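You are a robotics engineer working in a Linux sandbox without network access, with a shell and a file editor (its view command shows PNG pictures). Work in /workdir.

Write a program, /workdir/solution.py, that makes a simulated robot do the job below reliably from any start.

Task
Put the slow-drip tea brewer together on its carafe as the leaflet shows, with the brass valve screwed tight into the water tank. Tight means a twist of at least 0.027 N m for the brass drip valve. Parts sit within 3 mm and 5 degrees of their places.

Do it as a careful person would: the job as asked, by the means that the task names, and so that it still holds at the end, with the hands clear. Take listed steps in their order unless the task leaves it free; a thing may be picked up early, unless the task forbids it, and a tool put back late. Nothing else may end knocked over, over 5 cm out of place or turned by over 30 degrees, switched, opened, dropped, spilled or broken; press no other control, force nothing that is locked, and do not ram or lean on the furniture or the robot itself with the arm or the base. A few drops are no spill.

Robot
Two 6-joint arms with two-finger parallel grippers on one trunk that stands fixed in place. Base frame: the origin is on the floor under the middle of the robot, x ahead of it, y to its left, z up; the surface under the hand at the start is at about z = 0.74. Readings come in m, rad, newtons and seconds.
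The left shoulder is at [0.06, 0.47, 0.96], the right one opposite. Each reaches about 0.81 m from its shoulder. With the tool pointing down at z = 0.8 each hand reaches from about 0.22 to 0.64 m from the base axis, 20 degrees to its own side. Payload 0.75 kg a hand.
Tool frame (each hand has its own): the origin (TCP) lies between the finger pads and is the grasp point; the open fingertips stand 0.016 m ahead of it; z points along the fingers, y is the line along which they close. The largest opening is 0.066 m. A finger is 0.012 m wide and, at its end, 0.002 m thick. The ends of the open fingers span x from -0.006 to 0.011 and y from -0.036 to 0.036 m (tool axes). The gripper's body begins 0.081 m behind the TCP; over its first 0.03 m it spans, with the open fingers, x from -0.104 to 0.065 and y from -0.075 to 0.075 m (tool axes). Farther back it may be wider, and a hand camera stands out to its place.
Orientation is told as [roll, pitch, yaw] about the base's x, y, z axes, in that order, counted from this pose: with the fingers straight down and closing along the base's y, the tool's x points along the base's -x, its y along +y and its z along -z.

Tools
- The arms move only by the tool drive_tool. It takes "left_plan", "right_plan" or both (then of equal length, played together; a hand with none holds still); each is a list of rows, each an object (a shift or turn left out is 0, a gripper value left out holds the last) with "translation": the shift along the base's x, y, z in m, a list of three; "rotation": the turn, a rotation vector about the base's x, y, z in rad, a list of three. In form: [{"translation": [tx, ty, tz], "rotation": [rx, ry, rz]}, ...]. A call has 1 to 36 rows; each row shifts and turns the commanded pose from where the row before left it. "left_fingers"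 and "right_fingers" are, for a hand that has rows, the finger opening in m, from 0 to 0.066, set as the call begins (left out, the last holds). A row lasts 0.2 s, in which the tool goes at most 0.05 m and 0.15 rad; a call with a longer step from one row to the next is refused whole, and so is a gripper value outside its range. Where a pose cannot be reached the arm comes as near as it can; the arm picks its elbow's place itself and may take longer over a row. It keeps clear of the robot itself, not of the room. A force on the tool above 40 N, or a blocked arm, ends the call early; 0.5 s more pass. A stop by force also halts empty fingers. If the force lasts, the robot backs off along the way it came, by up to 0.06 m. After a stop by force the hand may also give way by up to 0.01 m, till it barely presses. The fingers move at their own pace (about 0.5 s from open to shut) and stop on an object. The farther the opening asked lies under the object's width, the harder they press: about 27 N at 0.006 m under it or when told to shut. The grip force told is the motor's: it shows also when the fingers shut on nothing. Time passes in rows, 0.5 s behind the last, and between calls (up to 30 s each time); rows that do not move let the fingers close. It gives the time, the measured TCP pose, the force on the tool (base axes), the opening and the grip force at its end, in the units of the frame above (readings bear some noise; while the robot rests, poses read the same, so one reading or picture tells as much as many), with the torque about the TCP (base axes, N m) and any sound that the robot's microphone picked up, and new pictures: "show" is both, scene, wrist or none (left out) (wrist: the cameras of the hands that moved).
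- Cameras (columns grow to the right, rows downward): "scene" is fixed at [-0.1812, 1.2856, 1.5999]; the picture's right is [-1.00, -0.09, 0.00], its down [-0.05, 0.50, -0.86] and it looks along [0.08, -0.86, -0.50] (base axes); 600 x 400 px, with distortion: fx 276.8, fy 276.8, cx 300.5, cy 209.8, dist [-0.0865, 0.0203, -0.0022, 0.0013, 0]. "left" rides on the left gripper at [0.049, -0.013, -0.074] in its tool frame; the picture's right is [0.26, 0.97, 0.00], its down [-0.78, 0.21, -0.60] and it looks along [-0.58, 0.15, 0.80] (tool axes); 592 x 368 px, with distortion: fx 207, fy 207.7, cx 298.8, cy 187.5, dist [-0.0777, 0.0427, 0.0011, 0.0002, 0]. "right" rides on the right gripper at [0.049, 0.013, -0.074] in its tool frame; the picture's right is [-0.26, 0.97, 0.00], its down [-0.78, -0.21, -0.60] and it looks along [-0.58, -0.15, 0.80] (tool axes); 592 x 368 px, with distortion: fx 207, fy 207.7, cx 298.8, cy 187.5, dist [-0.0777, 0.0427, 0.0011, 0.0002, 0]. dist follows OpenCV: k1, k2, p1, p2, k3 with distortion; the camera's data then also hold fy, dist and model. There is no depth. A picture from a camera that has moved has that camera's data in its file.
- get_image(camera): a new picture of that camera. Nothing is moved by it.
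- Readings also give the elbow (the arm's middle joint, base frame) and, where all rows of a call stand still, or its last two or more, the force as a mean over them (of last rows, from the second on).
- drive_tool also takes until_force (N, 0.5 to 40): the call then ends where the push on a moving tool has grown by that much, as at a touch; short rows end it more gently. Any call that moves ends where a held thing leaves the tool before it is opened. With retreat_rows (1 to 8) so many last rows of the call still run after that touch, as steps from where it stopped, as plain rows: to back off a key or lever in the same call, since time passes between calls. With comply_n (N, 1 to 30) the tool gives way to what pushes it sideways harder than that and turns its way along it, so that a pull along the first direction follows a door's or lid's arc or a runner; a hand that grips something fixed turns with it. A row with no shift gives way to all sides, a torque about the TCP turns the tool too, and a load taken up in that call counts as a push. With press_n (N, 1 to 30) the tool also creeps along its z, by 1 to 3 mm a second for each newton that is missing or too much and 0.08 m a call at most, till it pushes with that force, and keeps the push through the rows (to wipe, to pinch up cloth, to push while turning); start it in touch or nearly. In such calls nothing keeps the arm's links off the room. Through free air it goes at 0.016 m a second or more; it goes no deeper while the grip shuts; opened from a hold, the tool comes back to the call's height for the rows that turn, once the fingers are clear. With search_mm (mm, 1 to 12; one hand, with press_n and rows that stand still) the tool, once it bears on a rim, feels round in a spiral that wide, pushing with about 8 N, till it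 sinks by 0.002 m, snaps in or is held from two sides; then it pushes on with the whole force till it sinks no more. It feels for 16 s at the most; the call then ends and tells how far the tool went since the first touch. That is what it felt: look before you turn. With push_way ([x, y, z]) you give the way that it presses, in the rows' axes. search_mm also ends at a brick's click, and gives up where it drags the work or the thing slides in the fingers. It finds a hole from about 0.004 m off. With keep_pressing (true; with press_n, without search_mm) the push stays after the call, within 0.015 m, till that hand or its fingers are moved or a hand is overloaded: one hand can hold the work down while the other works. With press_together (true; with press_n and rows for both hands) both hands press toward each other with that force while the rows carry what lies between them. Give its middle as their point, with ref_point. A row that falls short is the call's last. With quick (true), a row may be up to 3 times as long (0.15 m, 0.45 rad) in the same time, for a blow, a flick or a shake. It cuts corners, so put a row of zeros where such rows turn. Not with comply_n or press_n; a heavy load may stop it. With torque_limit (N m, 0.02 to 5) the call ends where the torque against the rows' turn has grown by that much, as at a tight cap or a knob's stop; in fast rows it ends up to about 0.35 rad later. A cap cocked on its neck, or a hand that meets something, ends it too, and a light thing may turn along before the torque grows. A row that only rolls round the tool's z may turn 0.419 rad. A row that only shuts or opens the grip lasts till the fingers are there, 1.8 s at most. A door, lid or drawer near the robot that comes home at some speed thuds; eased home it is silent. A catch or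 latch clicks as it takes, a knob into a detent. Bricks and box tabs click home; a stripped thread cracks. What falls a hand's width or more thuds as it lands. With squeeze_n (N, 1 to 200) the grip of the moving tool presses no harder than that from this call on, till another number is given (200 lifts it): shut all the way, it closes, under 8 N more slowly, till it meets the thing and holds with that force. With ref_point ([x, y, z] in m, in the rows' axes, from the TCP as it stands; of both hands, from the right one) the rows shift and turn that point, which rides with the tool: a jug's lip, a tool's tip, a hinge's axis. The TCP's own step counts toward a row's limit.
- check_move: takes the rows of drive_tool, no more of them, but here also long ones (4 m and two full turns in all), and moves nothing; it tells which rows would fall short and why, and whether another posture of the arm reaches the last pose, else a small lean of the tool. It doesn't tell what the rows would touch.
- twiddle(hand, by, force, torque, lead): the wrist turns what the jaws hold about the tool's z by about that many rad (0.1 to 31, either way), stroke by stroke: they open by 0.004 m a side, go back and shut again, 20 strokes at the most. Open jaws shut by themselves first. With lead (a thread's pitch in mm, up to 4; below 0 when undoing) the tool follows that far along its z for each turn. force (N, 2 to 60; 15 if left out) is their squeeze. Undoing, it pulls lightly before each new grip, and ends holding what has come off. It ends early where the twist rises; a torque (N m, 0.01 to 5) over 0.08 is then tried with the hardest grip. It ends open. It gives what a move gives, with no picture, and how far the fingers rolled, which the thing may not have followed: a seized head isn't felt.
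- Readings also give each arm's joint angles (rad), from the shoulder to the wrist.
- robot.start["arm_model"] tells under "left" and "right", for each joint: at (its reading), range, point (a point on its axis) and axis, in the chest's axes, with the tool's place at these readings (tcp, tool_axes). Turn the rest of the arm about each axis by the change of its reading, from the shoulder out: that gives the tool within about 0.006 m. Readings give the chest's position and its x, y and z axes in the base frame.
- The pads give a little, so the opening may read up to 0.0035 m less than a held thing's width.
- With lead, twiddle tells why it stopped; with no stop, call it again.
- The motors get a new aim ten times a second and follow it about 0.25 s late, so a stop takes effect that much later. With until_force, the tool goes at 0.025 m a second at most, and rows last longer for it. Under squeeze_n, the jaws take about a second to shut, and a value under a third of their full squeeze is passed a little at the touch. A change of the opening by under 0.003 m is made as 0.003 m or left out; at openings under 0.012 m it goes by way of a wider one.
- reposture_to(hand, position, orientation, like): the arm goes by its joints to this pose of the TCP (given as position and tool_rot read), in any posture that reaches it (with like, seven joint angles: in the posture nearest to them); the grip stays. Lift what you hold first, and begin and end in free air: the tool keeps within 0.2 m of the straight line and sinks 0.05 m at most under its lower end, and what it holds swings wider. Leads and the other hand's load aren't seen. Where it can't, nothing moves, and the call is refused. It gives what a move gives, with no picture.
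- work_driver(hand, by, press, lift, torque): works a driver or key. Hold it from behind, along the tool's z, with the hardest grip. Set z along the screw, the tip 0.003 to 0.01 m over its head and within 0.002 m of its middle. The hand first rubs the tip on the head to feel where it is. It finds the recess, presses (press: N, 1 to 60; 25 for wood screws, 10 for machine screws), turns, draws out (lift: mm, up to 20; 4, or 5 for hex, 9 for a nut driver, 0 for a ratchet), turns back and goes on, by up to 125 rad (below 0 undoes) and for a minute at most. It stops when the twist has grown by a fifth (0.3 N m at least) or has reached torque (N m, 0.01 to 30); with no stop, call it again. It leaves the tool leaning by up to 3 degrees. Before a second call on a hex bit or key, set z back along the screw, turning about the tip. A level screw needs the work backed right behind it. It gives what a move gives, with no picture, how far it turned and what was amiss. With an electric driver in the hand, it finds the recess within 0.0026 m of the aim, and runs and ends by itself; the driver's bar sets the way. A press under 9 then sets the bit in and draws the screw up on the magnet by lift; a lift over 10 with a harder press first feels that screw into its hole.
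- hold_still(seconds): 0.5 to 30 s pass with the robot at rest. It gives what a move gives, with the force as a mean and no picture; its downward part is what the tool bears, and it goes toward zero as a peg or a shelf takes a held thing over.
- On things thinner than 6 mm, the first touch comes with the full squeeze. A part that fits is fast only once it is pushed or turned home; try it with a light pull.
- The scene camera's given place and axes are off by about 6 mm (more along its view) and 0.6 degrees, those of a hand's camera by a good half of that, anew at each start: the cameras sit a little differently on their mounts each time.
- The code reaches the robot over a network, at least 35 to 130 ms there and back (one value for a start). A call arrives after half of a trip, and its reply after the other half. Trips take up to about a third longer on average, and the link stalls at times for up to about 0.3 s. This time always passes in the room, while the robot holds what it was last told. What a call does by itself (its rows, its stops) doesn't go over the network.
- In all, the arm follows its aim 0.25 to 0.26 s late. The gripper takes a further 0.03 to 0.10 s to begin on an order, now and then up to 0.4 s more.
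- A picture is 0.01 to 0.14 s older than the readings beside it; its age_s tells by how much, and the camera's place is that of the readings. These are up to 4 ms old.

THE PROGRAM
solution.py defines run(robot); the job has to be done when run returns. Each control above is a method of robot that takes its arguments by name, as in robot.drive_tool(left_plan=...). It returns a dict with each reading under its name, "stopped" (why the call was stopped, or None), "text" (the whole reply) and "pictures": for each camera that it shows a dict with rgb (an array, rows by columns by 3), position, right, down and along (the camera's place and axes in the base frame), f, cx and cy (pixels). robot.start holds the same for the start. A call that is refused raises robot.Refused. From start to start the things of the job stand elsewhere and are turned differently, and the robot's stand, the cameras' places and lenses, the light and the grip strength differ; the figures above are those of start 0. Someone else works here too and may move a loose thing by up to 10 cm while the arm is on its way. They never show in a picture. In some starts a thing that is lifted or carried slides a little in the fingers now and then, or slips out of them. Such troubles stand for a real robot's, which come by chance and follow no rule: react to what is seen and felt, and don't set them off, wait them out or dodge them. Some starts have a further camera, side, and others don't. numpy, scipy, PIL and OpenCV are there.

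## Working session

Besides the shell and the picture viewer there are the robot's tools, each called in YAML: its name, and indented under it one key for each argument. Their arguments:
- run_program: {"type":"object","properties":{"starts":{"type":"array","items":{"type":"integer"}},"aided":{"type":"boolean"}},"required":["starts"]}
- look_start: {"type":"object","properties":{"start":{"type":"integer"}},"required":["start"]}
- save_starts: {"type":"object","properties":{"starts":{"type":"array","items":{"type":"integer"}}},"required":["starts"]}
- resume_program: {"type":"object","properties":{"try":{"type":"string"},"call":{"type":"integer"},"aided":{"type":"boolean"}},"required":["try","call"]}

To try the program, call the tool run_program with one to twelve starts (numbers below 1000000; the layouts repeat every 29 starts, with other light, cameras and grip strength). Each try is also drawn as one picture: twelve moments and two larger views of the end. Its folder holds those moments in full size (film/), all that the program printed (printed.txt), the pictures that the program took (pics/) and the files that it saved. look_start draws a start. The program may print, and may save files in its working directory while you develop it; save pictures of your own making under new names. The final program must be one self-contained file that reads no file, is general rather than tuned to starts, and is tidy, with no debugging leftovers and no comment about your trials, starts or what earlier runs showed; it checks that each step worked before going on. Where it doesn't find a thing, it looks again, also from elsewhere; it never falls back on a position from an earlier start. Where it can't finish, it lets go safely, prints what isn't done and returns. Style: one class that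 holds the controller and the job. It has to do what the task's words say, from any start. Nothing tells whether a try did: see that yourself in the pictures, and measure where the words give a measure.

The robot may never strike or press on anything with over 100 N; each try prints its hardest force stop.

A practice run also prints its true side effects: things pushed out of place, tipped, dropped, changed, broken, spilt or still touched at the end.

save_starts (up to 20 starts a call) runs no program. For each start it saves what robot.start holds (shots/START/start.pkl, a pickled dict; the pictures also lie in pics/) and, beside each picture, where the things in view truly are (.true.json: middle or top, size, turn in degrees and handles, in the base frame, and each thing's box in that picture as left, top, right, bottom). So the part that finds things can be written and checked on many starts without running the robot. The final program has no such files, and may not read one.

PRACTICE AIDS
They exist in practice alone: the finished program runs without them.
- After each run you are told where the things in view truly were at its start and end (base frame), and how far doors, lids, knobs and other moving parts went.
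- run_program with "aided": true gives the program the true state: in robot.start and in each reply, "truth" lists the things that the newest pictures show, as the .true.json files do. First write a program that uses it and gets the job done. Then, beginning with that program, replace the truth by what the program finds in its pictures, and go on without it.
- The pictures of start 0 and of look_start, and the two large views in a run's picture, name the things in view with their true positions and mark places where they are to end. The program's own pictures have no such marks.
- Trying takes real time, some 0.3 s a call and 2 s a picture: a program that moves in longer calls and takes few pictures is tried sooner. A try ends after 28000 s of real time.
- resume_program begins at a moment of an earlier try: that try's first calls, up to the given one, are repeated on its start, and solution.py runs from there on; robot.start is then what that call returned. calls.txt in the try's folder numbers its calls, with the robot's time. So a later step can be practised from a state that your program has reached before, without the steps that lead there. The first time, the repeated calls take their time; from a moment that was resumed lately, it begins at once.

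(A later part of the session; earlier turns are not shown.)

```bash
cd /workdir && ls && wc -l src/*.py dev/*.py && cat src/a_head.py src/b_move.py
```

```text
dev
lay.py
pics
runs
shots
solution.py
src
start0
   169 src/a_head.py
   143 src/b_move.py
    69 src/c_see.py
    80 src/d_fit.py
   182 src/f_plan.py
   189 src/g_job.py
    23 dev/an1.py
    13 dev/an10.py
    16 dev/an11.py
    22 dev/an12.py
    18 dev/an13.py
    15 dev/an14.py
    34 dev/an2.py
    31 dev/an3.py
    30 dev/an4.py
    25 dev/an5.py
    14 dev/an6.py
    21 dev/an7.py
    23 dev/an8.py
    71 dev/an9.py
    64 dev/base.py
    13 dev/cam.py
    11 dev/e1.py
    16 dev/e10.py
    12 dev/e11.py
    18 dev/e12.py
    97 dev/e13.py
   112 dev/e14.py
    13 dev/e15.py
    24 dev/e16.py
    80 dev/e17.py
    18 dev/e2.py
    21 dev/e3.py
    17 dev/e4.py
    31 dev/e5.py
    35 dev/e6.py
    15 dev/e7.py
    17 dev/e8.py
    16 dev/e9.py
    39 dev/eng.py
    42 dev/h.py
    16 dev/kin.py
     8 dev/layouts.py
    13 dev/mkres.py
    13 dev/mont.py
    19 dev/p1.py
    29 dev/p2.py
     8 dev/show.py
     7 dev/v1.py
    16 dev/v2.py
     5 dev/x1.py
    15 dev/x10.py
    13 dev/x2.py
     6 dev/x3.py
    14 dev/x4.py
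    19 dev/x5.py
    22 dev/x6.py
    20 dev/x7.py
     8 dev/x8.py
    12 dev/x9.py
  2162 total
"""Stacks the slow-drip tea brewer on its carafe and screws the valve in.

Lengths are in metres and angles in radians, except in the tables marked mm.
A pose is a pair (position, rotation matrix) in the base frame.
"""
from types import SimpleNamespace

import cv2
import numpy as np
from numpy.linalg import norm
from scipy.optimize import least_squares
from scipy.spatial.transform import Rotation

MM = 0.001
UP = np.array([0.0, 0.0, 1.0])
TABLE = 0.74

# The arms.
HANDS = ("left", "right")
SHOULDER = {"left": np.array([0.06, 0.47, 0.96]), "right": np.array([0.06, -0.47, 0.96])}
UPPER_ARM, ELBOW_OFFSET, FOREARM, WRIST = 0.3, 0.0595, 0.3, 0.1998
FINGERS_DOWN = np.diag([-1.0, 1.0, -1.0])
OPEN = 0.066
FRICTION_BAND = np.array([2.7, 19, 7.7, 2.1, 3.3, 2.3]) * 1e-3     # how far each joint trails its aim
STIFFNESS = np.array([200, 280])                            # of shoulder and elbow, N m / rad

# Outline of a finger near its tip (mm, tool frame, y from the inner face).
FINGER_EDGES = (((-2.1, 0.1, 13.2), (-17.2, 4.3, -27.7), 24),
                ((6.3, 0.0, 15.4), (1.2, -0.1, 15.2), 5),
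                ((13.7, 13.7, -11.6), (8.8, 2.9, 13.2), 20))
FINGER_HULL = ((-1.1, 0, 15.3), (8.2, 0, 15.4), (8.2, 1.7, 15.4), (-24, 6, -46), (-20, 6, -75),
               (17.4, 21.7, -30), (26, 6, -46), (26, 30, -46), (24, 32, -68))
# Points on the hand for keeping it clear (mm, tool frame, one side; fingers from the inner face).
FINGER_POINTS = ((-1, 2, 15), (8, 2, 15), (-7, 9, 0), (11, 9, 0), (-13, 15, -15), (14, 15, -15),
                 (-18, 22, -30), (17, 22, -30), (-24, 30, -46), (28, 30, -46), (28, 4, -46),
                 (-24, 42, -65), (28, 42, -65))
BODY_POINTS = ((-45, 75, -81), (0, 75, -81), (35, 75, -81), (-45, 75, -111), (35, 75, -111),
               (-60, 45, -81), (-104, 35, -81), (-104, 0, -81), (-70, 0, -81), (-104, 35, -130),
               (45, 45, -81), (65, 32, -74), (65, 0, -74), (65, 32, -115), (65, 0, -115),
               (40, 30, -150), (40, 30, -190), (0, 45, -150), (0, 45, -190), (-40, 30, -170))
MOUNT_DOUBT = np.array([0.004, 0.004, 0.006, 0.005, 0.005, 0.005])

# The hand cameras: place (mm) and turn (degrees about x, y, z) in the tool frame.
CAMERA = {"left": ((48.5, -13, -74), (-36.66, 0, 75.15)),
          "right": ((48.5, 13, -74), (-36.66, 0, 104.85))}
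PINCH = np.array([3, 0, 9]) * MM      # the middle of the pads near the fingertips

# The parts in the leaflet's order (mm from the foot): the radius that is gripped, the
# height of the grip, the whole height, and how far the foot sinks into the part below.
PARTS = {"carafe": (26.5, 85, 88, 0), "collar": (29, 20, 26, 10), "chamber": (28, 44, 58, 12),
         "basket": (28, 40, 46, 32), "plate": (28, 15, 21, 7), "tank": (28, 56, 70, 10),
         "valve": (8, 93, 104, 0), "lid": (29, 14.5, 19, 7)}
VALVE_SEAT = 174.5          # the valve's foot where its thread takes hold (mm)
# How far above its seat a part clears the tower, and where it first could touch it (mm).
RISE = {"collar": 28, "chamber": 30, "basket": 48, "plate": 25, "tank": 28, "valve": 78, "lid": 58}
ENTRY = {"collar": 10, "chamber": 12, "basket": 32, "plate": 7, "tank": 10, "valve": 8, "lid": 45}
CARAFE_SWEEP = 0.078        # the carafe's radius with its handle, whichever way that points
STANDOFF = 0.05             # how far the hand stands back along its fingers to look at a part
STROKE = 2.5                # the wrist turns the valve from minus this angle to plus it
TWIST = 0.065               # N m; well over what counts as tight
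LEANS = (0, 0.15, 0.3, 0.42, 0.54, 0.64, 0.74)
JOINT_RANGE = np.array([[-2, -1.2, 0.5, -1.2, 0.25, -2.7], [2, 1.2, 2.6, 1.2, 2.1, 2.7]])


def turn(vector):
    return Rotation.from_rotvec(vector).as_matrix()


def turn_between(a, b):
    return Rotation.from_matrix(b @ a.T).as_rotvec()


def about(axis, angle):
    i, j = (axis + 1) % 3, (axis + 2) % 3
    matrix = np.zeros(np.shape(angle) + (3, 3))
    matrix[..., axis, axis] = 1
    matrix[..., i, i] = matrix[..., j, j] = np.cos(angle)
    matrix[..., j, i], matrix[..., i, j] = np.sin(angle), -np.sin(angle)
    return matrix


def about_y(angle):
    return about(1, angle)


def about_z(angle):
    return about(2, angle)


def unit(vectors):
    return vectors / (norm(vectors, axis=-1, keepdims=True) + 1e-12)


def attitude(heading, lean=0.0, roll=0.0):
    """The tool's rotation with the fingers leaning from straight down toward a heading."""
    return about_z(heading) @ about_y(-lean) @ FINGERS_DOWN @ about_z(roll)


def heading_to(hand, point):
    x, y = point[:2] - SHOULDER[hand][:2]
    return np.arctan2(y, x)


def forward(hand, q):
    """The tool's pose at the joint angles q, for one set of angles or for many."""
    upper = about_z(q[..., 0]) @ about_y(q[..., 1])
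    fore = upper @ about_y(q[..., 2])
    tool = fore @ about_z(q[..., 3]) @ about_y(q[..., 4]) @ about_z(q[..., 5])
    wrist = SHOULDER[hand] + upper @ [ELBOW_OFFSET, 0, UPPER_ARM] + FOREARM * fore[..., 2]
    return wrist + WRIST * tool[..., 2], tool


def inverse(hand, position, rotation):
    """The joint angles (elbow up) for poses; out of reach the elbow comes out straight."""
    upper, offset = np.hypot(UPPER_ARM, ELBOW_OFFSET), np.arctan2(ELBOW_OFFSET, UPPER_ARM)
    x, y, z = np.moveaxis(position - WRIST * rotation[..., 2] - SHOULDER[hand], -1, 0)
    cosine = (x * x + y * y + z * z - upper ** 2 - FOREARM ** 2) / (2 * upper * FOREARM)
    bend = np.arccos(np.clip(cosine, -1, 1))
    waist = np.arctan2(y, x)
    lift = np.arctan2(np.hypot(x, y), z) - offset
    lift = lift - np.arctan2(FOREARM * np.sin(bend), upper + FOREARM * np.cos(bend))
    m = about_y(-lift - bend - offset) @ about_z(-waist) @ rotation
    return np.stack([waist, lift, bend + offset, np.arctan2(m[..., 1, 2], m[..., 0, 2]),
                     np.arccos(np.clip(m[..., 2, 2], -1, 1)), np.arctan2(m[..., 2, 1], -m[..., 2, 0])], -1)


def project(view, points):
    """Pixels of points in a view; what the camera cannot see lands outside the picture."""
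    local = (points - view.position) @ view.axes
    depth = np.maximum(local[..., 2], 0.002)
    x, y = local[..., 0] / depth, local[..., 1] / depth
    k1, k2, p1, p2, k3 = view.dist
    r2 = np.minimum(x * x + y * y, 3.2)
    scale = 1 + r2 * (k1 + r2 * (k2 + r2 * k3))
    u = x * scale + 2 * p1 * x * y + p2 * (r2 + 2 * x * x)
    v = y * scale + p1 * (r2 + 2 * y * y) + 2 * p2 * x * y
    return np.stack([u, v], -1) * view.focal + view.centre


def project_edges(view, points, tangents):
    """Pixels of points on edges, and the edges' normals in the picture."""
    pixels = project(view, points)
    along = unit(project(view, points + 1e-4 * tangents) - pixels)
    return pixels, along[..., ::-1] * [-1, 1]


def sample(image, pixels):
    """The image's values between its pixels, and zero outside it."""
    flat = pixels.reshape(-1, 2).astype(np.float32)
    count = len(flat)
    flat = np.vstack([flat, np.zeros((-count % 1024, 2), np.float32)]).reshape(-1, 1024, 2)
    values = cv2.remap(image, flat, None, cv2.INTER_LINEAR)
    return values.reshape(flat.size // 2, -1)[:count].reshape(pixels.shape[:-1] + image.shape[2:])


def lattice(*axes):
    return np.stack(np.meshgrid(*axes, indexing="ij"), -1).reshape(-1, len(axes))


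class Mishap(Exception):
    """A step went wrong, and another try may put it right."""


class Trouble(Exception):
    """The job cannot go on."""


RINGS={'collar':[(29,26,0),(17,24.5,0)],'lid':[(29,19,0),(10,19,0)],'plate':[(28,21,0),(22,20,0)],'basket':[(28,46,0),(23,45,0)],'tank':[(26.7,70,1),(28,51.5,2)],'chamber':[(26.7,58,1)],'carafe':[(25.5,88,1)]}

class Brewer:
    """The controller of both arms and the job."""

    def __init__(self, robot):
        self.robot = robot
        self.now = robot.start
        self.arms = {hand: self.new_arm(hand) for hand in HANDS}
        self.feet, self.missing, self.built = {}, set(), []

    def new_arm(self, hand):
        return SimpleNamespace(
            aim=self.reading(hand),             # the commanded pose
            offsets=np.zeros(6),                # true joint angles less the read ones
            mount=np.zeros(6),                  # shift and turn of the camera on the hand
            trail=np.zeros((6, 2)),             # per joint: sag and friction beyond the usual
            doubt=np.array([np.diag([0.003, 0.15 * band]) ** 2 for band in FRICTION_BAND]),
            way=np.zeros(6),                    # the way that each joint last went
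            anchored=False, views=[], load=None)

    # ------------------------------------------------------------------ moving

    def reading(self, hand):
        rotation = Rotation.from_euler("xyz", self.now[hand + "_tool_rot"]).as_matrix()
        return np.array(self.now[hand + "_position"]), rotation @ FINGERS_DOWN

    def joints(self, hand):
        return inverse(hand, *self.reading(hand)) + self.arms[hand].offsets

    def pose(self, hand):
        return forward(hand, self.joints(hand))

    def gap(self, hand):
        return self.now[hand + "_finger_gap"]

    def drive(self, hand, aims, fingers=None, **options):
        """Sends the commanded pose through these poses, one row each."""
        arm, rows = self.arms[hand], []
        position, rotation = arm.aim
        for next_position, next_rotation in aims:
            shift, spin = next_position - position, turn_between(rotation, next_rotation)
            parts = int(max(norm(shift) / 0.048, norm(spin) / 0.145)) + 1
            shift, spin = np.round(shift / parts, 4), np.round(spin / parts, 3)
            rows += [{"translation": list(shift), "rotation": list(spin)}] * parts
            position, rotation = position + parts * shift, turn(parts * spin) @ rotation
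        arm.aim = position, rotation
        if fingers is not None:
            options[hand + "_fingers"] = fingers
        for first in range(0, len(rows), 36):
            self.now = self.robot.drive_tool(**{hand + "_plan": rows[first:first + 36]}, **options)
            if self.now["stopped"] or any("out of reach" in key for key in self.now):
                for side, each in self.arms.items():
                    each.aim, each.way, each.anchored = self.reading(side), np.zeros(6), False
                return False
        return True

    def trail(self, hand, q):
        """How far the joints' aims must lead them at q: (sag, friction band)."""
        reach = ELBOW_OFFSET * np.cos(q[1]) + UPPER_ARM * np.sin(q[1]) + FOREARM * np.sin(q[1] + q[2])
        sag = np.array([0, 2 - 56 * reach, -7, 0, -5.3 * np.sin(q[1] + q[2] + q[4]), 0]) * 1e-3
        band = FRICTION_BAND * [1, 0.4 + 1.5 * reach, 1, 1, 1, 1]
        return np.array([sag, band]) + self.arms[hand].trail.T

    def anchor(self, hand):
        """Makes the commanded pose known by giving it outright; only in free air."""
        arm, q = self.arms[hand], inverse(hand, *self.reading(hand))
        position, rotation = forward(hand, q + self.trail(hand, q)[0])
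        position = np.round(position, 4)
        angles = np.round(Rotation.from_matrix(rotation @ FINGERS_DOWN).as_euler("xyz"), 3)
        self.now = self.robot.reposture_to(hand=hand, position=list(position), orientation=list(angles),
                                           like=list(self.now[hand + "_joint angles"]))
        arm.aim = position, Rotation.from_euler("xyz", angles).as_matrix() @ FINGERS_DOWN
        arm.way, arm.anchored = np.zeros(6), True

    def follow(self, hand, path, learn=True, **options):
        """Leads the joints along a path, aiming ahead of each by its sag and friction."""
        arm, aims = self.arms[hand], []
        start = last = self.joints(hand)
        run = np.zeros(6)
        for q in path:
            sag, band = self.trail(hand, q)
            way = np.where(abs(q - last) > 0.001, np.sign(q - last), arm.way)
            if (abs(way - arm.way) * band).max() > 0.012 and not aims:
                aims.append(last + sag + (arm.way + 0.75 * (way - arm.way)) * band)
            run = np.where(way == arm.way, run, 0) + abs(q - last)
            aims.append(q + sag + way * band)
            arm.way, last = way, q
        done = self.drive(hand, [forward(hand, q - arm.offsets) for q in aims], **options)
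        if done and learn:
            self.learn_trail(arm, last - self.joints(hand), run, norm((last - start)[:3]))
        return done

    def learn_trail(self, arm, missed, run, travel):
        """One Kalman step per joint on its sag and its friction band."""
        for j in np.flatnonzero(run > 0.001):
            arm.doubt[j] += np.diag([0.0005 + 0.004 * min(travel, 1), 0.0002]) ** 2
            weights = np.array([1.0, arm.way[j]])
            gain = arm.doubt[j] @ weights / (weights @ arm.doubt[j] @ weights + 0.0035 ** 2)
            arm.trail[j] += gain * np.clip(missed[j], -0.008, 0.008)
            arm.doubt[j] -= np.outer(gain, weights @ arm.doubt[j])

    def line(self, hand, position, rotation, step=0.015, **options):
        """Moves the tool straight to a pose."""
        start, axes = self.pose(hand)
        spin = turn_between(axes, rotation)
        count = int(max(norm(position - start) / step, norm(spin) / 0.1)) + 1
        path = [inverse(hand, start + t * (position - start), turn(t * spin) @ axes)
                for t in np.arange(1, count + 1) / count]
        return self.follow(hand, path, **options)

    def swing(self, hand, position, rotation):
        """Moves to a pose with all joints turning evenly."""
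        start, end = self.joints(hand), inverse(hand, position, rotation)
        count = int(max(abs(end - start)[:3].max() / 0.07, abs(end - start).max() / 0.12)) + 1
        return self.follow(hand, np.linspace(start, end, count + 1)[1:])

    def settle(self, hand, position, rotation, point=np.zeros(3), across=0.9 * MM, height=2.5 * MM):
        """Corrects until a point that rides with the tool is where the pose would put it."""
        for _ in range(5):
            at, axes = self.pose(hand)
            miss = at + axes @ point - position - rotation @ point
            if norm(miss[:2]) < across and abs(miss[2]) < height:
                return
            self.line(hand, position + UP * miss[2] * (abs(miss[2]) < height), rotation)

    def fingers(self, hand, opening):
        self.drive(hand, [self.arms[hand].aim] * 3, fingers=opening)
        return self.gap(hand)

    def bear(self, hand, force):
        """Makes the soft arm press straight down with about this force, or not at all."""
        arm, q = self.arms[hand], inverse(hand, *self.reading(hand))
        sag, band = self.trail(hand, q)
        levers = (forward(hand, q)[0][2] - forward(hand, q + 1e-4 * np.eye(6))[0][:, 2]) / 1e-4
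        aim = q + sag
        aim[1:3] += force * levers[1:3] / STIFFNESS + [band[1] * (force > 0), 0]
        arm.way = np.zeros(6)
        self.drive(hand, zip(*forward(hand, np.linspace(inverse(hand, *arm.aim), aim, 3)[1:])))

    def roll(self, hand, angle, step, **options):
        """Turns the last joint alone to this angle."""
        start = inverse(hand, *self.arms[hand].aim)
        path = np.linspace(start, np.r_[start[:5], angle], int(abs(angle - start[5]) / step) + 2)
        return self.drive(hand, zip(*forward(hand, path[1:])), **options)
```

```bash
cd /workdir && cat src/c_see.py src/d_fit.py
```

```text
    # ------------------------------------------------------------------ seeing

    def mount(self, hand, error=None):
        """The camera's pose in the tool frame."""
        error = self.arms[hand].mount if error is None else error
        place, angles = CAMERA[hand]
        axes = Rotation.from_euler("xyz", angles, degrees=True).as_matrix()
        return np.array(place) * MM + axes @ error[:3], axes @ turn(error[3:])

    def look(self, hand, tag=None):
        """A new picture from a hand's camera, taken at rest."""
        self.drive(hand, [self.arms[hand].aim])
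        picture = self.robot.get_image(camera=hand)["pictures"][hand]
        view = SimpleNamespace(
            hand=hand, rgb=picture["rgb"], gap=self.gap(hand), blurred={},
            q=inverse(hand, *self.reading(hand)), dist=picture.get("dist", np.zeros(5)),
            focal=np.array([picture["f"], picture.get("fy", picture["f"])]),
            centre=np.array([picture["cx"], picture["cy"]]))
        self.place_view(view)
        return view

    def place_view(self, view):
        """Gives a view its camera's pose by the present calibration, and masks the fingers."""
        view.tool = position, rotation = forward(view.hand, view.q + self.arms[view.hand].offsets)
        shift, axes = self.mount(view.hand)
        view.position, view.axes = position + rotation @ shift, rotation @ axes
        view.free = np.zeros(view.rgb.shape[:2], np.float32)
        view.free[3:-3, 3:-3] = 1
        for side in (1, -1):
            hull = (np.array(FINGER_HULL) * MM + [0, view.gap / 2, 0]) * [1, side, 1]
            pixels = project(view, position + hull @ rotation.T)
            cv2.fillConvexPoly(view.free, cv2.convexHull(np.round(pixels).astype(np.int32)), 0)
        view.free = cv2.erode(view.free, np.ones((5, 5)))

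    def fit_fingers(self, hand, views):
        """Finds how the camera sits on the hand from the outline of the open fingers."""
        image = np.exp(np.mean([np.log(v.rgb.mean(2) + 15) for v in views], 0)).astype(np.float32)
        points, tangents = [], []
        for side in (1, -1):
            for start, end, count in FINGER_EDGES:
                edge = (np.linspace(start, end, count) * MM + [0, views[0].gap / 2, 0]) * [1, side, 1]
                points.append(edge)
                tangents.append(np.tile(side * unit(edge[-1] - edge[0]), (count, 1)))
        points, tangents = np.vstack(points), np.vstack(tangents)

        def outline(error, shifts=0):
            camera = SimpleNamespace(**vars(views[0]))
            camera.position, camera.axes = self.mount(hand, error)
            return project_edges(camera, points - shifts, tangents)

        def step(blur, pixels, normals):
            smooth = cv2.GaussianBlur(image, (0, 0), blur)
            return sample(smooth, pixels + 1.3 * blur * normals) - sample(smooth, pixels - 1.3 * blur * normals)

        across, along = np.arange(-12, 12.1, 1.5) * MM, np.arange(-18, 18.1, 2) * MM
        shifts = lattice(across, across, along)
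        scores = step(2.0, *outline(np.zeros(6), (shifts @ self.mount(hand, np.zeros(6))[1].T)[:, None]))
        error = np.r_[shifts[np.minimum(scores, 30).mean(1).argmax()], 0, 0, 0]
        for span in (5, 2):
            pixels, normals = outline(error)
            offsets = np.arange(-span, span + 0.01, 0.125)
            profile = step(0.8, pixels[:, None] + offsets[:, None] * normals[:, None], normals[:, None])
            found = pixels + offsets[profile.argmax(1), None] * normals
            error = least_squares(
                lambda e: np.r_[((outline(e)[0] - found) * normals).sum(1) / 0.5, e / MOUNT_DOUBT],
                error, x_scale=MOUNT_DOUBT, loss="soft_l1").x
        self.arms[hand].mount = self.arms[hand].mount_seen = error
        return np.median(abs(((outline(error)[0] - found) * normals).sum(1)))

    def slopes(self, view, blur):
        """The gradients of the picture's log colours."""
        if blur not in view.blurred:
            smooth = cv2.GaussianBlur(np.log(view.rgb.astype(np.float32) + 25), (0, 0), blur)
            view.blurred[blur] = [cv2.Sobel(smooth, -1, dx, 1 - dx, ksize=1) * (0.5 * blur) for dx in (1, 0)]
        return view.blurred[blur]

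    def slope_across(self, view, pixels, normals, blur):
        dx, dy = self.slopes(view, blur)
        return sample(dx, pixels) * normals[..., :1] + sample(dy, pixels) * normals[..., 1:]

    def outline(self, name, foot, count=32):
        angle = np.arange(count) * 2 * np.pi / count
        out = np.c_[np.cos(angle), np.sin(angle), 0 * angle]
        rings = RINGS[name]
        points = np.vstack([foot + (out * r + UP * z) * MM for r, z, _ in rings])
        return points, np.tile(np.cross(UP, out), (len(rings), 1)), np.repeat([k for _, _, k in rings], count)

    def fit_part(self, view, name, foot, spread=0.1):
        top = foot + UP * PARTS[name][2] * MM
        ray = top - view.position
        far = norm(ray)
        ray = ray / far
        side = unit(np.cross(ray, view.axes[:, 1]))
        basis = np.array([side, np.cross(ray, side), ray]) * far
        points, tangents, kinds = self.outline(name, foot)
        if sample(view.free, project(view, points)).mean() < 0.4:
            return None
        shift = np.zeros(3)
        for blur, wide, n, deep, m in [(1.5, spread, int(spread * 140) * 2 + 1, 0.06, 3), (1.0, 0.01, 7, 0.06, 7), (0.8, 0.003, 7, 0.02, 7), (0.8, 0.001, 5, 0.005, 5)]:
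            pixels, normals = project_edges(view, points + shift, tangents)
            flow = np.array([project(view, points + shift + b * 1e-4) - pixels for b in basis]) / 1e-4
            steps = lattice(np.linspace(-wide, wide, n), np.linspace(-wide, wide, n), np.linspace(-deep, deep, m))
            at = pixels + np.tensordot(steps, flow, 1)
            if kinds[0] == 0:
                value = np.tanh(norm(self.slope_across(view, at, normals, blur), axis=-1) / 0.08) - np.tanh(norm(self.slope_across(view, at, normals[:, ::-1] * [1, -1], blur), axis=-1) / 0.08)
            else:
                half = max(blur, 1.0, 207 * 0.0013 / far)
                ridge = (self.slope_across(view, at - normals * half, normals, blur) - self.slope_across(view, at + normals * half, normals, blur))[..., 0] / 2
                value = np.tanh(np.where(kinds == 1, ridge, -ridge) / 0.04)
            score = (value * sample(view.free, at)).mean(1)
            shift = shift + steps[score.argmax()] @ basis
        return SimpleNamespace(foot=foot + shift, score=score.max(), free=sample(view.free, project(view, points + shift)).mean(), seen=(top + shift - view.position) @ view.axes)

    def calibrate(self, sightings, places, fixed=False):
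        """Solves for the arms' joint offsets, the camera mounts and the places of the parts."""
        keys = list(places)
        height = np.array([places[k][2] for k in keys])
        groups = {}
        for hand in HANDS:
            own = [s for s in sightings if s.hand == hand]
            if own:
                groups[hand] = (np.array([s.q for s in own]), np.array([s.seen for s in own]), [keys.index(s.key) for s in own])

        def misses(x):
            spots = np.c_[x[24:].reshape(-1, 2), height]
            out = []
            for i, hand in enumerate(HANDS):
                offsets, error = x[12 * i:12 * i + 6], x[12 * i + 6:12 * i + 12]
                out += [offsets / 0.04, (error - self.arms[hand].mount_seen) / np.r_[[0.0005] * 3, [0.003] * 3]]
                if hand in groups:
                    q, seen, which = groups[hand]
                    position, rotation = forward(hand, q + offsets)
                    shift, axes = self.mount(hand, error)
                    local = (np.einsum("ni,nij->nj", spots[which] - position, rotation) - shift) @ axes
                    far = norm(local, axis=1, keepdims=True)
                    out += [(np.cross(local, unit(seen)) / np.hypot(0.0005, 0.002 * far)).ravel(),
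                            (norm(seen, axis=1) / far[:, 0] - 1) / 0.03]
            out.append((x[24:] - start[24:]) / (0.0003 if fixed else 0.05))
            return np.concatenate(out)

        start = np.concatenate([np.r_[a.offsets, a.mount] for a in self.arms.values()] + [places[k][:2] for k in keys])
        x = least_squares(misses, start, loss="soft_l1", x_scale=0.01, max_nfev=30).x
        x = least_squares(misses, x, loss="cauchy", f_scale=2, x_scale=0.01, max_nfev=30).x
        for i, arm in enumerate(self.arms.values()):
            arm.offsets, arm.mount = x[12 * i:12 * i + 6], x[12 * i + 6:12 * i + 12]
        for k, xy in zip(keys, x[24:].reshape(-1, 2)):
            places[k] = np.r_[xy, places[k][2]]
        return misses(x)
```

```bash
cd /workdir && cat src/f_plan.py src/g_job.py
```

```text
    # ------------------------------------------------------------------ planning

    @staticmethod
    def seat(name):
        """The height of a part's foot above the table once it is in the tower."""
        height = 0
        for below, (_, _, tall, sunk) in PARTS.items():
            if below == name:
                return (VALVE_SEAT if name == "valve" else height - sunk) * MM
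            if below != "valve":
                height += tall - sunk

    @staticmethod
    def obstacles(feet, but=None):
        """The parts as upright cylinders: x, y, radius and top."""
        cylinders = [(0, 0, 0, 0)]
        for name, (x, y, z) in feet.items():
            if name != but:
                cylinders.append((x, y, PARTS[name][0] * MM, z + PARTS[name][2] * MM))
                if name == "carafe":
                    cylinders.append((x, y, CARAFE_SWEEP, z + 0.078))
                if name == "valve":
                    cylinders.append((x, y, 0.036, z + 0.011))
        return np.array(cylinders)

    @staticmethod
    def slack(q):
        """How far joint angles are from the ends of their useful range."""
        return np.minimum(q - JOINT_RANGE[0], JOINT_RANGE[1] - q).min(-1)

    def clearance(self, hand, q, cylinders, load=None):
        """The least distance of the hand, the forearm and a held part from everything else."""
        side = np.vstack([np.array(FINGER_POINTS) * MM + [0, OPEN / 2, 0], np.array(BODY_POINTS) * MM])
        cloud = np.vstack([side, side * [1, -1, 1]])
        position, rotation = forward(hand, q)
        points = position[..., None, :] + cloud @ np.swapaxes(rotation, -1, -2)
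        body = np.maximum(points[..., 0] - 0.16, points[..., 2] - 0.88).min(-1)
        table = points[..., 2:len(FINGER_POINTS), 2].min(-1) - TABLE + 0.02
        fore = (about_z(q[..., 0]) @ about_y(q[..., 1] + q[..., 2]))[..., None, :, 2]
        wrist = (position - WRIST * rotation[..., 2])[..., None, :]
        blobs = [(points, 0, 0), (wrist - np.arange(0, 0.3, 0.04)[:, None] * fore, 0.04, 0.04)]
        if load is not None:
            radius = CARAFE_SWEEP if load.name == "carafe" else PARTS[load.name][0] * MM
            blobs.append(((position + rotation @ load.foot)[..., None, :], radius, 0))
        room = np.minimum(body, table)
        for centres, wide, deep in blobs:
            apart = norm(centres[..., None, :2] - cylinders[:, :2], axis=-1) - cylinders[:, 2] - wide
            room = np.minimum(room, np.maximum(apart, centres[..., None, 2] - deep - cylinders[:, 3]).min((-1, -2)))
        return room

    @staticmethod
    def grip_pose(name, foot, rotation):
        return foot + UP * PARTS[name][1] * MM - rotation @ (PINCH * [name != 'valve', 1, 1]), rotation

    def best_grip(self, hand, lean, name, foot, feet, rise):
        """The best way to hold a part at a place with this lean: (merit, rotation).

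        The hand has to fit there, backed off along the fingers, and lifted by rise."""
        ahead = heading_to(hand, foot)
        swerves = np.arange(-2.4, 2.5, 0.3) if lean == 0 else np.arange(-0.75, 0.8, 0.15)
        rotations = np.array([attitude(ahead + swerve, lean) for swerve in swerves])
        position = self.grip_pose(name, foot, rotations)[0][:, None]
        back = -rotations[:, None, :, 2] * STANDOFF
        ways = np.concatenate([0 * back, 0.5 * back, back, 0 * back + rise * UP], 1)
        q = inverse(hand, position + ways, rotations[:, None])
        room = self.clearance(hand, q, self.obstacles(feet, name)).min(1)
        slack = self.slack(q).min(1)
        merit = np.minimum(room, 0.03) - 0.004 * abs(swerves) * (1 + 2 * (lean > 0)) - 0.012 * lean
        merit -= 0.04 * np.maximum(0.2 - slack, 0)
        merit = np.where((slack > 0) & (room > 0.006), merit + 0.03, 0)
        return merit.max(), rotations[merit.argmax()]

    def plan_carry(self, name, feet, goal):
        """The best hand, lean and headings for carrying a part to a place, or None."""
        best = None
        for hand in HANDS:
            for lean in LEANS[:1] if name == "valve" else LEANS:
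                pick = self.best_grip(hand, lean, name, feet[name], feet, 0.03)
                if pick[0] > (best.merit if best else 0):
                    rise = RISE[name] * MM if goal[2] > TABLE + 0.02 else 0.03
                    put = self.best_grip(hand, lean, name, goal, feet, rise)
                    merit = min(pick[0], put[0]) - 0.002 * lean
                    if merit > (best.merit if best else 0):
                        best = SimpleNamespace(merit=merit, hand=hand, lean=lean, pick=pick[1], put=put[1])
        return best

    def route(self, hand, position, rotation):
        """The lowest clear joint path to a pose: up, across and down."""
        load = self.arms[hand].load
        cylinders = self.obstacles(self.feet, load.name if load else None)
        ends = [self.pose(hand), (position, rotation)]

        def riser(end, height, reach):
            at, axes = end
            wrist = at + UP * max(height - at[2], 0) - WRIST * axes[:, 2] - SHOULDER[hand]
            wrist[:2] *= min(1, np.sqrt(max(reach ** 2 - wrist[2] ** 2, 0.04)) / norm(wrist[:2]))
            top = SHOULDER[hand] + wrist + WRIST * axes[:, 2]
            t = np.linspace(0, 1, int(norm(top - at) / 0.025) + 2)[:, None]
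            return inverse(hand, at + (top - at) * np.where([0, 0, 1], t, t * t), axes)

        best = None
        for cost, height, reach in sorted((h + 0.8 * (0.597 - r), h, r) for h in np.arange(0.8, 1.2, 0.03)
                                          for r in (0.597, 0.55, 0.5, 0.45)):
            up, down = (riser(end, height, reach) for end in ends)
            turns = abs(down[-1] - up[-1])
            across = np.linspace(up[-1], down[-1], int(max(turns[:3].max() / 0.06, turns.max() / 0.12)) + 2)
            path = np.vstack([up, across[1:-1], down[::-1]])
            room = self.clearance(hand, path, cylinders, load)
            tool = forward(hand, path)[0]
            room = np.minimum(room, 0.62 + 0.45 * (tool[:, 2] - TABLE) - tool[:, 0] + (tool[:, 2] > 1.04))
            way = np.r_[0, np.cumsum(norm(np.diff(tool, axis=0), axis=1) + 0.05 * abs(np.diff(path[:, 5])))]
            wanted = np.minimum(np.minimum(room[0] + 0.3 * way, room[-1] + 0.3 * (way[-1] - way)) - 0.004, 0.03)
            spare = min((room - wanted).min(), self.slack(path[1:]).min() + 0.08)
            if best is None or spare > best[0]:
                best = spare, path
            if spare >= 0:
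                break
        if best[0] < -0.015:
            raise Mishap(f"there is no clear way for the {hand} hand")
        return best[1][1:]

    def travel(self, hand, position, rotation):
        if not self.arms[hand].anchored:
            self.anchor(hand)
        if not self.follow(hand, self.route(hand, position, rotation)):
            raise Mishap(f"the {hand} hand was stopped on its way: {self.now['stopped']}")

    def tower(self, site, name):
        """The feet of the parts that stand in the tower when this one's turn comes."""
        names = list(PARTS)
        return {n: np.r_[site, TABLE + self.seat(n)] for n in names[:names.index(name)]}

    def in_the_way(self, site):
        """The loose parts that have to leave before a tower is built there, and the job's cost."""
        blockers, cost = [], 0
        for name, foot in self.feet.items():
            if name == "carafe" and norm(foot[:2] - site) < 0.001:
                continue
            feet = {**self.feet, **self.tower(site, name)}
            plan = self.plan_carry(name, feet, np.r_[site, TABLE + self.seat(name)])
            apart = norm(foot[:2] - site)
            if name != "carafe" and apart < (0.122 if plan else 0.17):
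                blockers.append(name)
            cost += 1 + 20 * (0.04 - plan.merit) if plan and name not in blockers else 2.6 + 99 * (name == "valve")
        return blockers, cost

    def choose_site(self):
        """Where the tower will stand: the left hand must get above it, upright, with the valve."""
        left = SHOULDER["left"][:2]
        sites = [left + reach * np.array([np.cos(a), np.sin(a)])
                 for reach in (0.485, 0.44) for a in np.arange(-1.1, -0.2, 0.05)]
        sites = [s for s in sites if s[0] > self.table_edge + 0.065][::1]
        if norm(self.feet["carafe"][:2] - left) < 0.49:
            sites.append(self.feet["carafe"][:2])
        return min(sites, key=lambda site: self.in_the_way(site)[1])

    def free_spot(self, name):
        """A clear place on the table that the part can be brought to and from there to the tower."""
        others = np.array([foot[:2] for n, foot in self.feet.items() if n != name])
        spots = lattice(np.arange(self.table_edge + 0.06, 0.58, 0.025), np.arange(-0.33, 0.46, 0.025))
        room = norm(spots[:, None] - others, axis=-1).min(1)
        room = np.minimum(room, norm(spots - self.feet["carafe"][:2], axis=1) - 0.03 + (name == "carafe"))
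        room = np.minimum(room, norm(spots - self.site, axis=1) - 0.06)
        price = norm(spots - self.feet[name][:2], axis=1) - 3 * np.minimum(room, 0.13)
        best = None
        for spot in [spots[i] for i in np.argsort(price) if room[i] > 0.09][:80]:
            foot = np.r_[spot, TABLE]
            onward = self.plan_carry(name, {**self.feet, **self.tower(self.site, name), name: foot},
                                     np.r_[self.site, TABLE + self.seat(name)])
            there = onward and self.plan_carry(name, self.feet, foot)
            if there:
                merit = onward.merit + min(there.merit, 0.045)
                if best is None or merit > best[0] + 0.002:
                    best = merit, foot
                if merit > 0.085:
                    break
        if best:
            return best[1]
        for i in np.argsort(norm(spots - self.site, axis=1) - np.minimum(room, 0.13)):
            if room[i] > 0.09 and self.plan_carry(name, self.feet, np.r_[spots[i], TABLE]):
                return np.r_[spots[i], TABLE]
        raise Mishap(f"there is no free place for the {name}")

    # ------------------------------------------------------------------ handling

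    def park(self, hand):
        """Takes a hand to its own side, out of the other's way."""
        place = np.array([0.3, np.copysign(0.55, SHOULDER[hand][1]), 1.08])
        if norm(self.pose(hand)[0] - place) > 0.05:
            self.travel(hand, place, attitude(0))

    def back_off(self, hand):
        """Draws the open hand back along its fingers."""
        at, rotation = self.pose(hand)
        self.line(hand, at - STANDOFF * rotation[:, 2], rotation, step=0.01)

    def holds(self, hand, name):
        return -0.006 < self.gap(hand) - 2 * PARTS[name][0] * MM < 0.004

    def pick(self, hand, name, rotation):
        """Takes a part, looking at it twice on the way in, and lifts it."""
        back = -STANDOFF * rotation[:, 2]
        self.travel(hand, self.grip_pose(name, self.feet[name], rotation)[0] + back, rotation)
        for way in (0.5, 0):
            fit = self.locate(self.look(hand, "pick " + name), name)
            if fit is None:
                raise self.lost(name, "is not where it was")
            moved, self.feet[name] = norm(fit.foot - self.feet[name]), fit.foot
            if moved > 0.02:
                raise Mishap(f"the {name} has been moved")
            at = self.grip_pose(name, fit.foot, rotation)[0]
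            self.line(hand, at + way * back, rotation, step=0.01)
        self.settle(hand, at, rotation, PINCH, across=1.5 * MM)
        self.fingers(hand, 0)
        if not self.holds(hand, name):
            raise self.lost(name, "was not between the fingers")
        at, axes = self.pose(hand)
        self.arms[hand].load = SimpleNamespace(name=name, foot=(fit.foot - at) @ axes, axis=UP @ axes)
        self.look(hand, "shut " + name)
        rise = RISE[name] * MM if fit.foot[2] > TABLE + 0.03 else 0.03
        if not self.line(hand, at + UP * rise, rotation, step=0.01):
            raise Mishap(f"the {name} did not come up")

    def rest_pose(self, hand, foot, rotation):
        """The tool's pose, near this rotation, that stands the held part upright on a place."""
        load = self.arms[hand].load
        rotation = turn(np.cross(rotation @ load.axis, UP)) @ rotation
        return foot - rotation @ load.foot, rotation

    def put(self, hand, goal, rotation):
        """Sets the held part down on the table or on the tower, and lets go once it is seated."""
        load = self.arms[hand].load
        name, on_tower = load.name, goal[2] > TABLE + 0.03
        rise, entry = (RISE[name] * MM, ENTRY[name] * MM) if on_tower else (0.03, 0)
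        for _ in range(3):
            at, axes = self.rest_pose(hand, goal + UP * rise, rotation)
            self.travel(hand, at + (self.peep(hand, at, axes) if on_tower else 0), axes)
            view = self.look(hand, "aside " + name)
            self.check_load(view)
            if on_tower:
                goal = self.locate_tower(view) + UP * (self.seat(name) - self.seat(self.top()))
            for _ in range(3):
                before = load.foot
                for height in sorted({rise, entry + 0.008}, reverse=True):
                    self.line(hand, *self.rest_pose(hand, goal + UP * height, rotation), step=0.01)
                self.check_load(self.look(hand, "near " + name))
                if norm(load.foot - before) < 0.003:
                    break
            self.settle(hand, *self.rest_pose(hand, goal + UP * (entry + 0.005), rotation), load.foot)
            at, axes = self.rest_pose(hand, goal, rotation)
            self.line(hand, at - UP * 0.003, axes, step=0.004, learn=False)
            if not self.holds(hand, name):
                raise Mishap(f"the {name} left the fingers")
            if self.pose(hand)[0][2] - at[2] < 0.0035:
                break
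            self.line(hand, self.pose(hand)[0] + UP * 0.015, axes)
        else:
            raise Mishap(f"the {name} does not go down to its place")
        self.look(hand, "down " + name)
        self.fingers(hand, OPEN)
        self.arms[hand].load, self.feet[name] = None, goal
        self.back_off(hand)
        fit = self.locate(self.look(hand, "back " + name), name)
        if fit is None:
            raise self.lost(name, "is not where it was set down")
        self.feet[name] = fit.foot
        if on_tower and (norm(fit.foot[:2] - goal[:2]) > 0.005 or fit.foot[2] - goal[2] > 0.004 or fit.axis[2] < 0.997):
            raise Mishap(f"the {name} is not seated")

    def peep(self, hand, position, rotation):
        """The sidestep from above the tower that shows most of its top past the held part."""
        load, ahead = self.arms[hand].load, unit(np.cross(rotation[:, 1], UP))
        ahead *= -np.sign(ahead @ rotation[:, 0])
        return ahead * 0.035 * max(0, 1 - np.arccos(-rotation[2, 2]) / 0.5) * (load.name != "valve")

    def carry(self, name, goal):
        """Brings a part to a place, or to a free place on the way if no one grip serves both."""
        plan = self.plan_carry(name, self.feet, goal)
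        direct = plan is not None
        if not direct:
            goal = self.free_spot(name)
            plan = self.plan_carry(name, self.feet, goal)
        self.park(HANDS[plan.hand == "left"])
        self.pick(plan.hand, name, plan.pick)
        self.put(plan.hand, goal, plan.put)
        return direct

    def screw(self, hand):
        """Turns the valve in, pressing down so that the tank does not turn along."""
        turned = 0
        for force in (5, 5, 5, 10, 14, 17, 17):
            rotation = attitude(heading_to(hand, self.feet["valve"]), roll=-STROKE)
            self.swing(hand, self.grip_pose("valve", self.feet["valve"], rotation)[0] + UP * 0.012, rotation)
            fit = self.locate(self.look(hand, "knob"), "valve")
            if fit is None:
                raise self.lost("valve", "is not in the tank")
            self.feet["valve"] = fit.foot
            at = self.grip_pose("valve", fit.foot, rotation)[0]
            self.line(hand, at, rotation)
            self.settle(hand, at, rotation, PINCH * UP, across=0.8 * MM)
            self.fingers(hand, 0)
            if not self.holds(hand, "valve"):
                raise Mishap("the valve's knob was not between the fingers")
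            self.bear(hand, force)
            start = self.joints(hand)[5]
            free = self.roll(hand, STROKE if force < 12 else -0.5, 0.14 if force < 8 else 0.07, torque_limit=TWIST)
            turned += self.joints(hand)[5] - start
            self.look(hand, "turned %d %.1f %s" % (force, turned, free))
            self.bear(hand, 0)
            self.fingers(hand, OPEN)
            if not self.arms[hand].anchored:
                self.anchor(hand)
            if not free and force > 12:
                return self.back_off(hand)
        raise Trouble("the valve does not come tight")

    def lost(self, name, what):
        self.missing.add(name)
        return Mishap(f"the {name} {what}")

    def recover(self):
        """Frees both hands after a mishap: a held part goes down on the table."""
        for hand, arm in self.arms.items():
            if arm.load and self.holds(hand, arm.load.name):
                raise Trouble("still holding")
            if arm.load:
                at, axes = self.pose(hand)
                self.feet[arm.load.name] = np.r_[(at + axes @ arm.load.foot)[:2], TABLE]
                self.missing.add(arm.load.name)
                arm.load = None
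            if self.gap(hand) < OPEN - 0.003:
                self.fingers(hand, OPEN)
                self.back_off(hand)

    # ------------------------------------------------------------------ the job

    def top(self):
        return [name for name in self.built if name != "valve"][-1]

    def advance(self, name):
        """One step toward having this part in the tower; says whether it now is."""
        if self.missing:
            return self.search(self.missing.pop())
        if name == "carafe":
            for blocker in self.in_the_way(self.site)[0]:
                return self.carry(blocker, self.free_spot(blocker)) and False
            if norm(self.feet[name][:2] - self.site) < 0.001:
                return True
        done = self.carry(name, np.r_[self.site, TABLE + self.seat(name)])
        if done and name == "carafe":
            self.site = self.feet[name][:2]
        if done and name == "valve":
            self.screw("left")
        return done

    def work(self):
        self.survey()
        self.site = self.choose_site()
        for name in PARTS:
            for _ in range(12):
                try:
                    if self.advance(name):
                        break
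                except Mishap as mishap:
                    print(mishap)
                    self.recover()
            else:
                raise Trouble(f"the {name} could not be put in its place")
            self.built.append(name)
        for hand in HANDS:
            self.park(hand)
```

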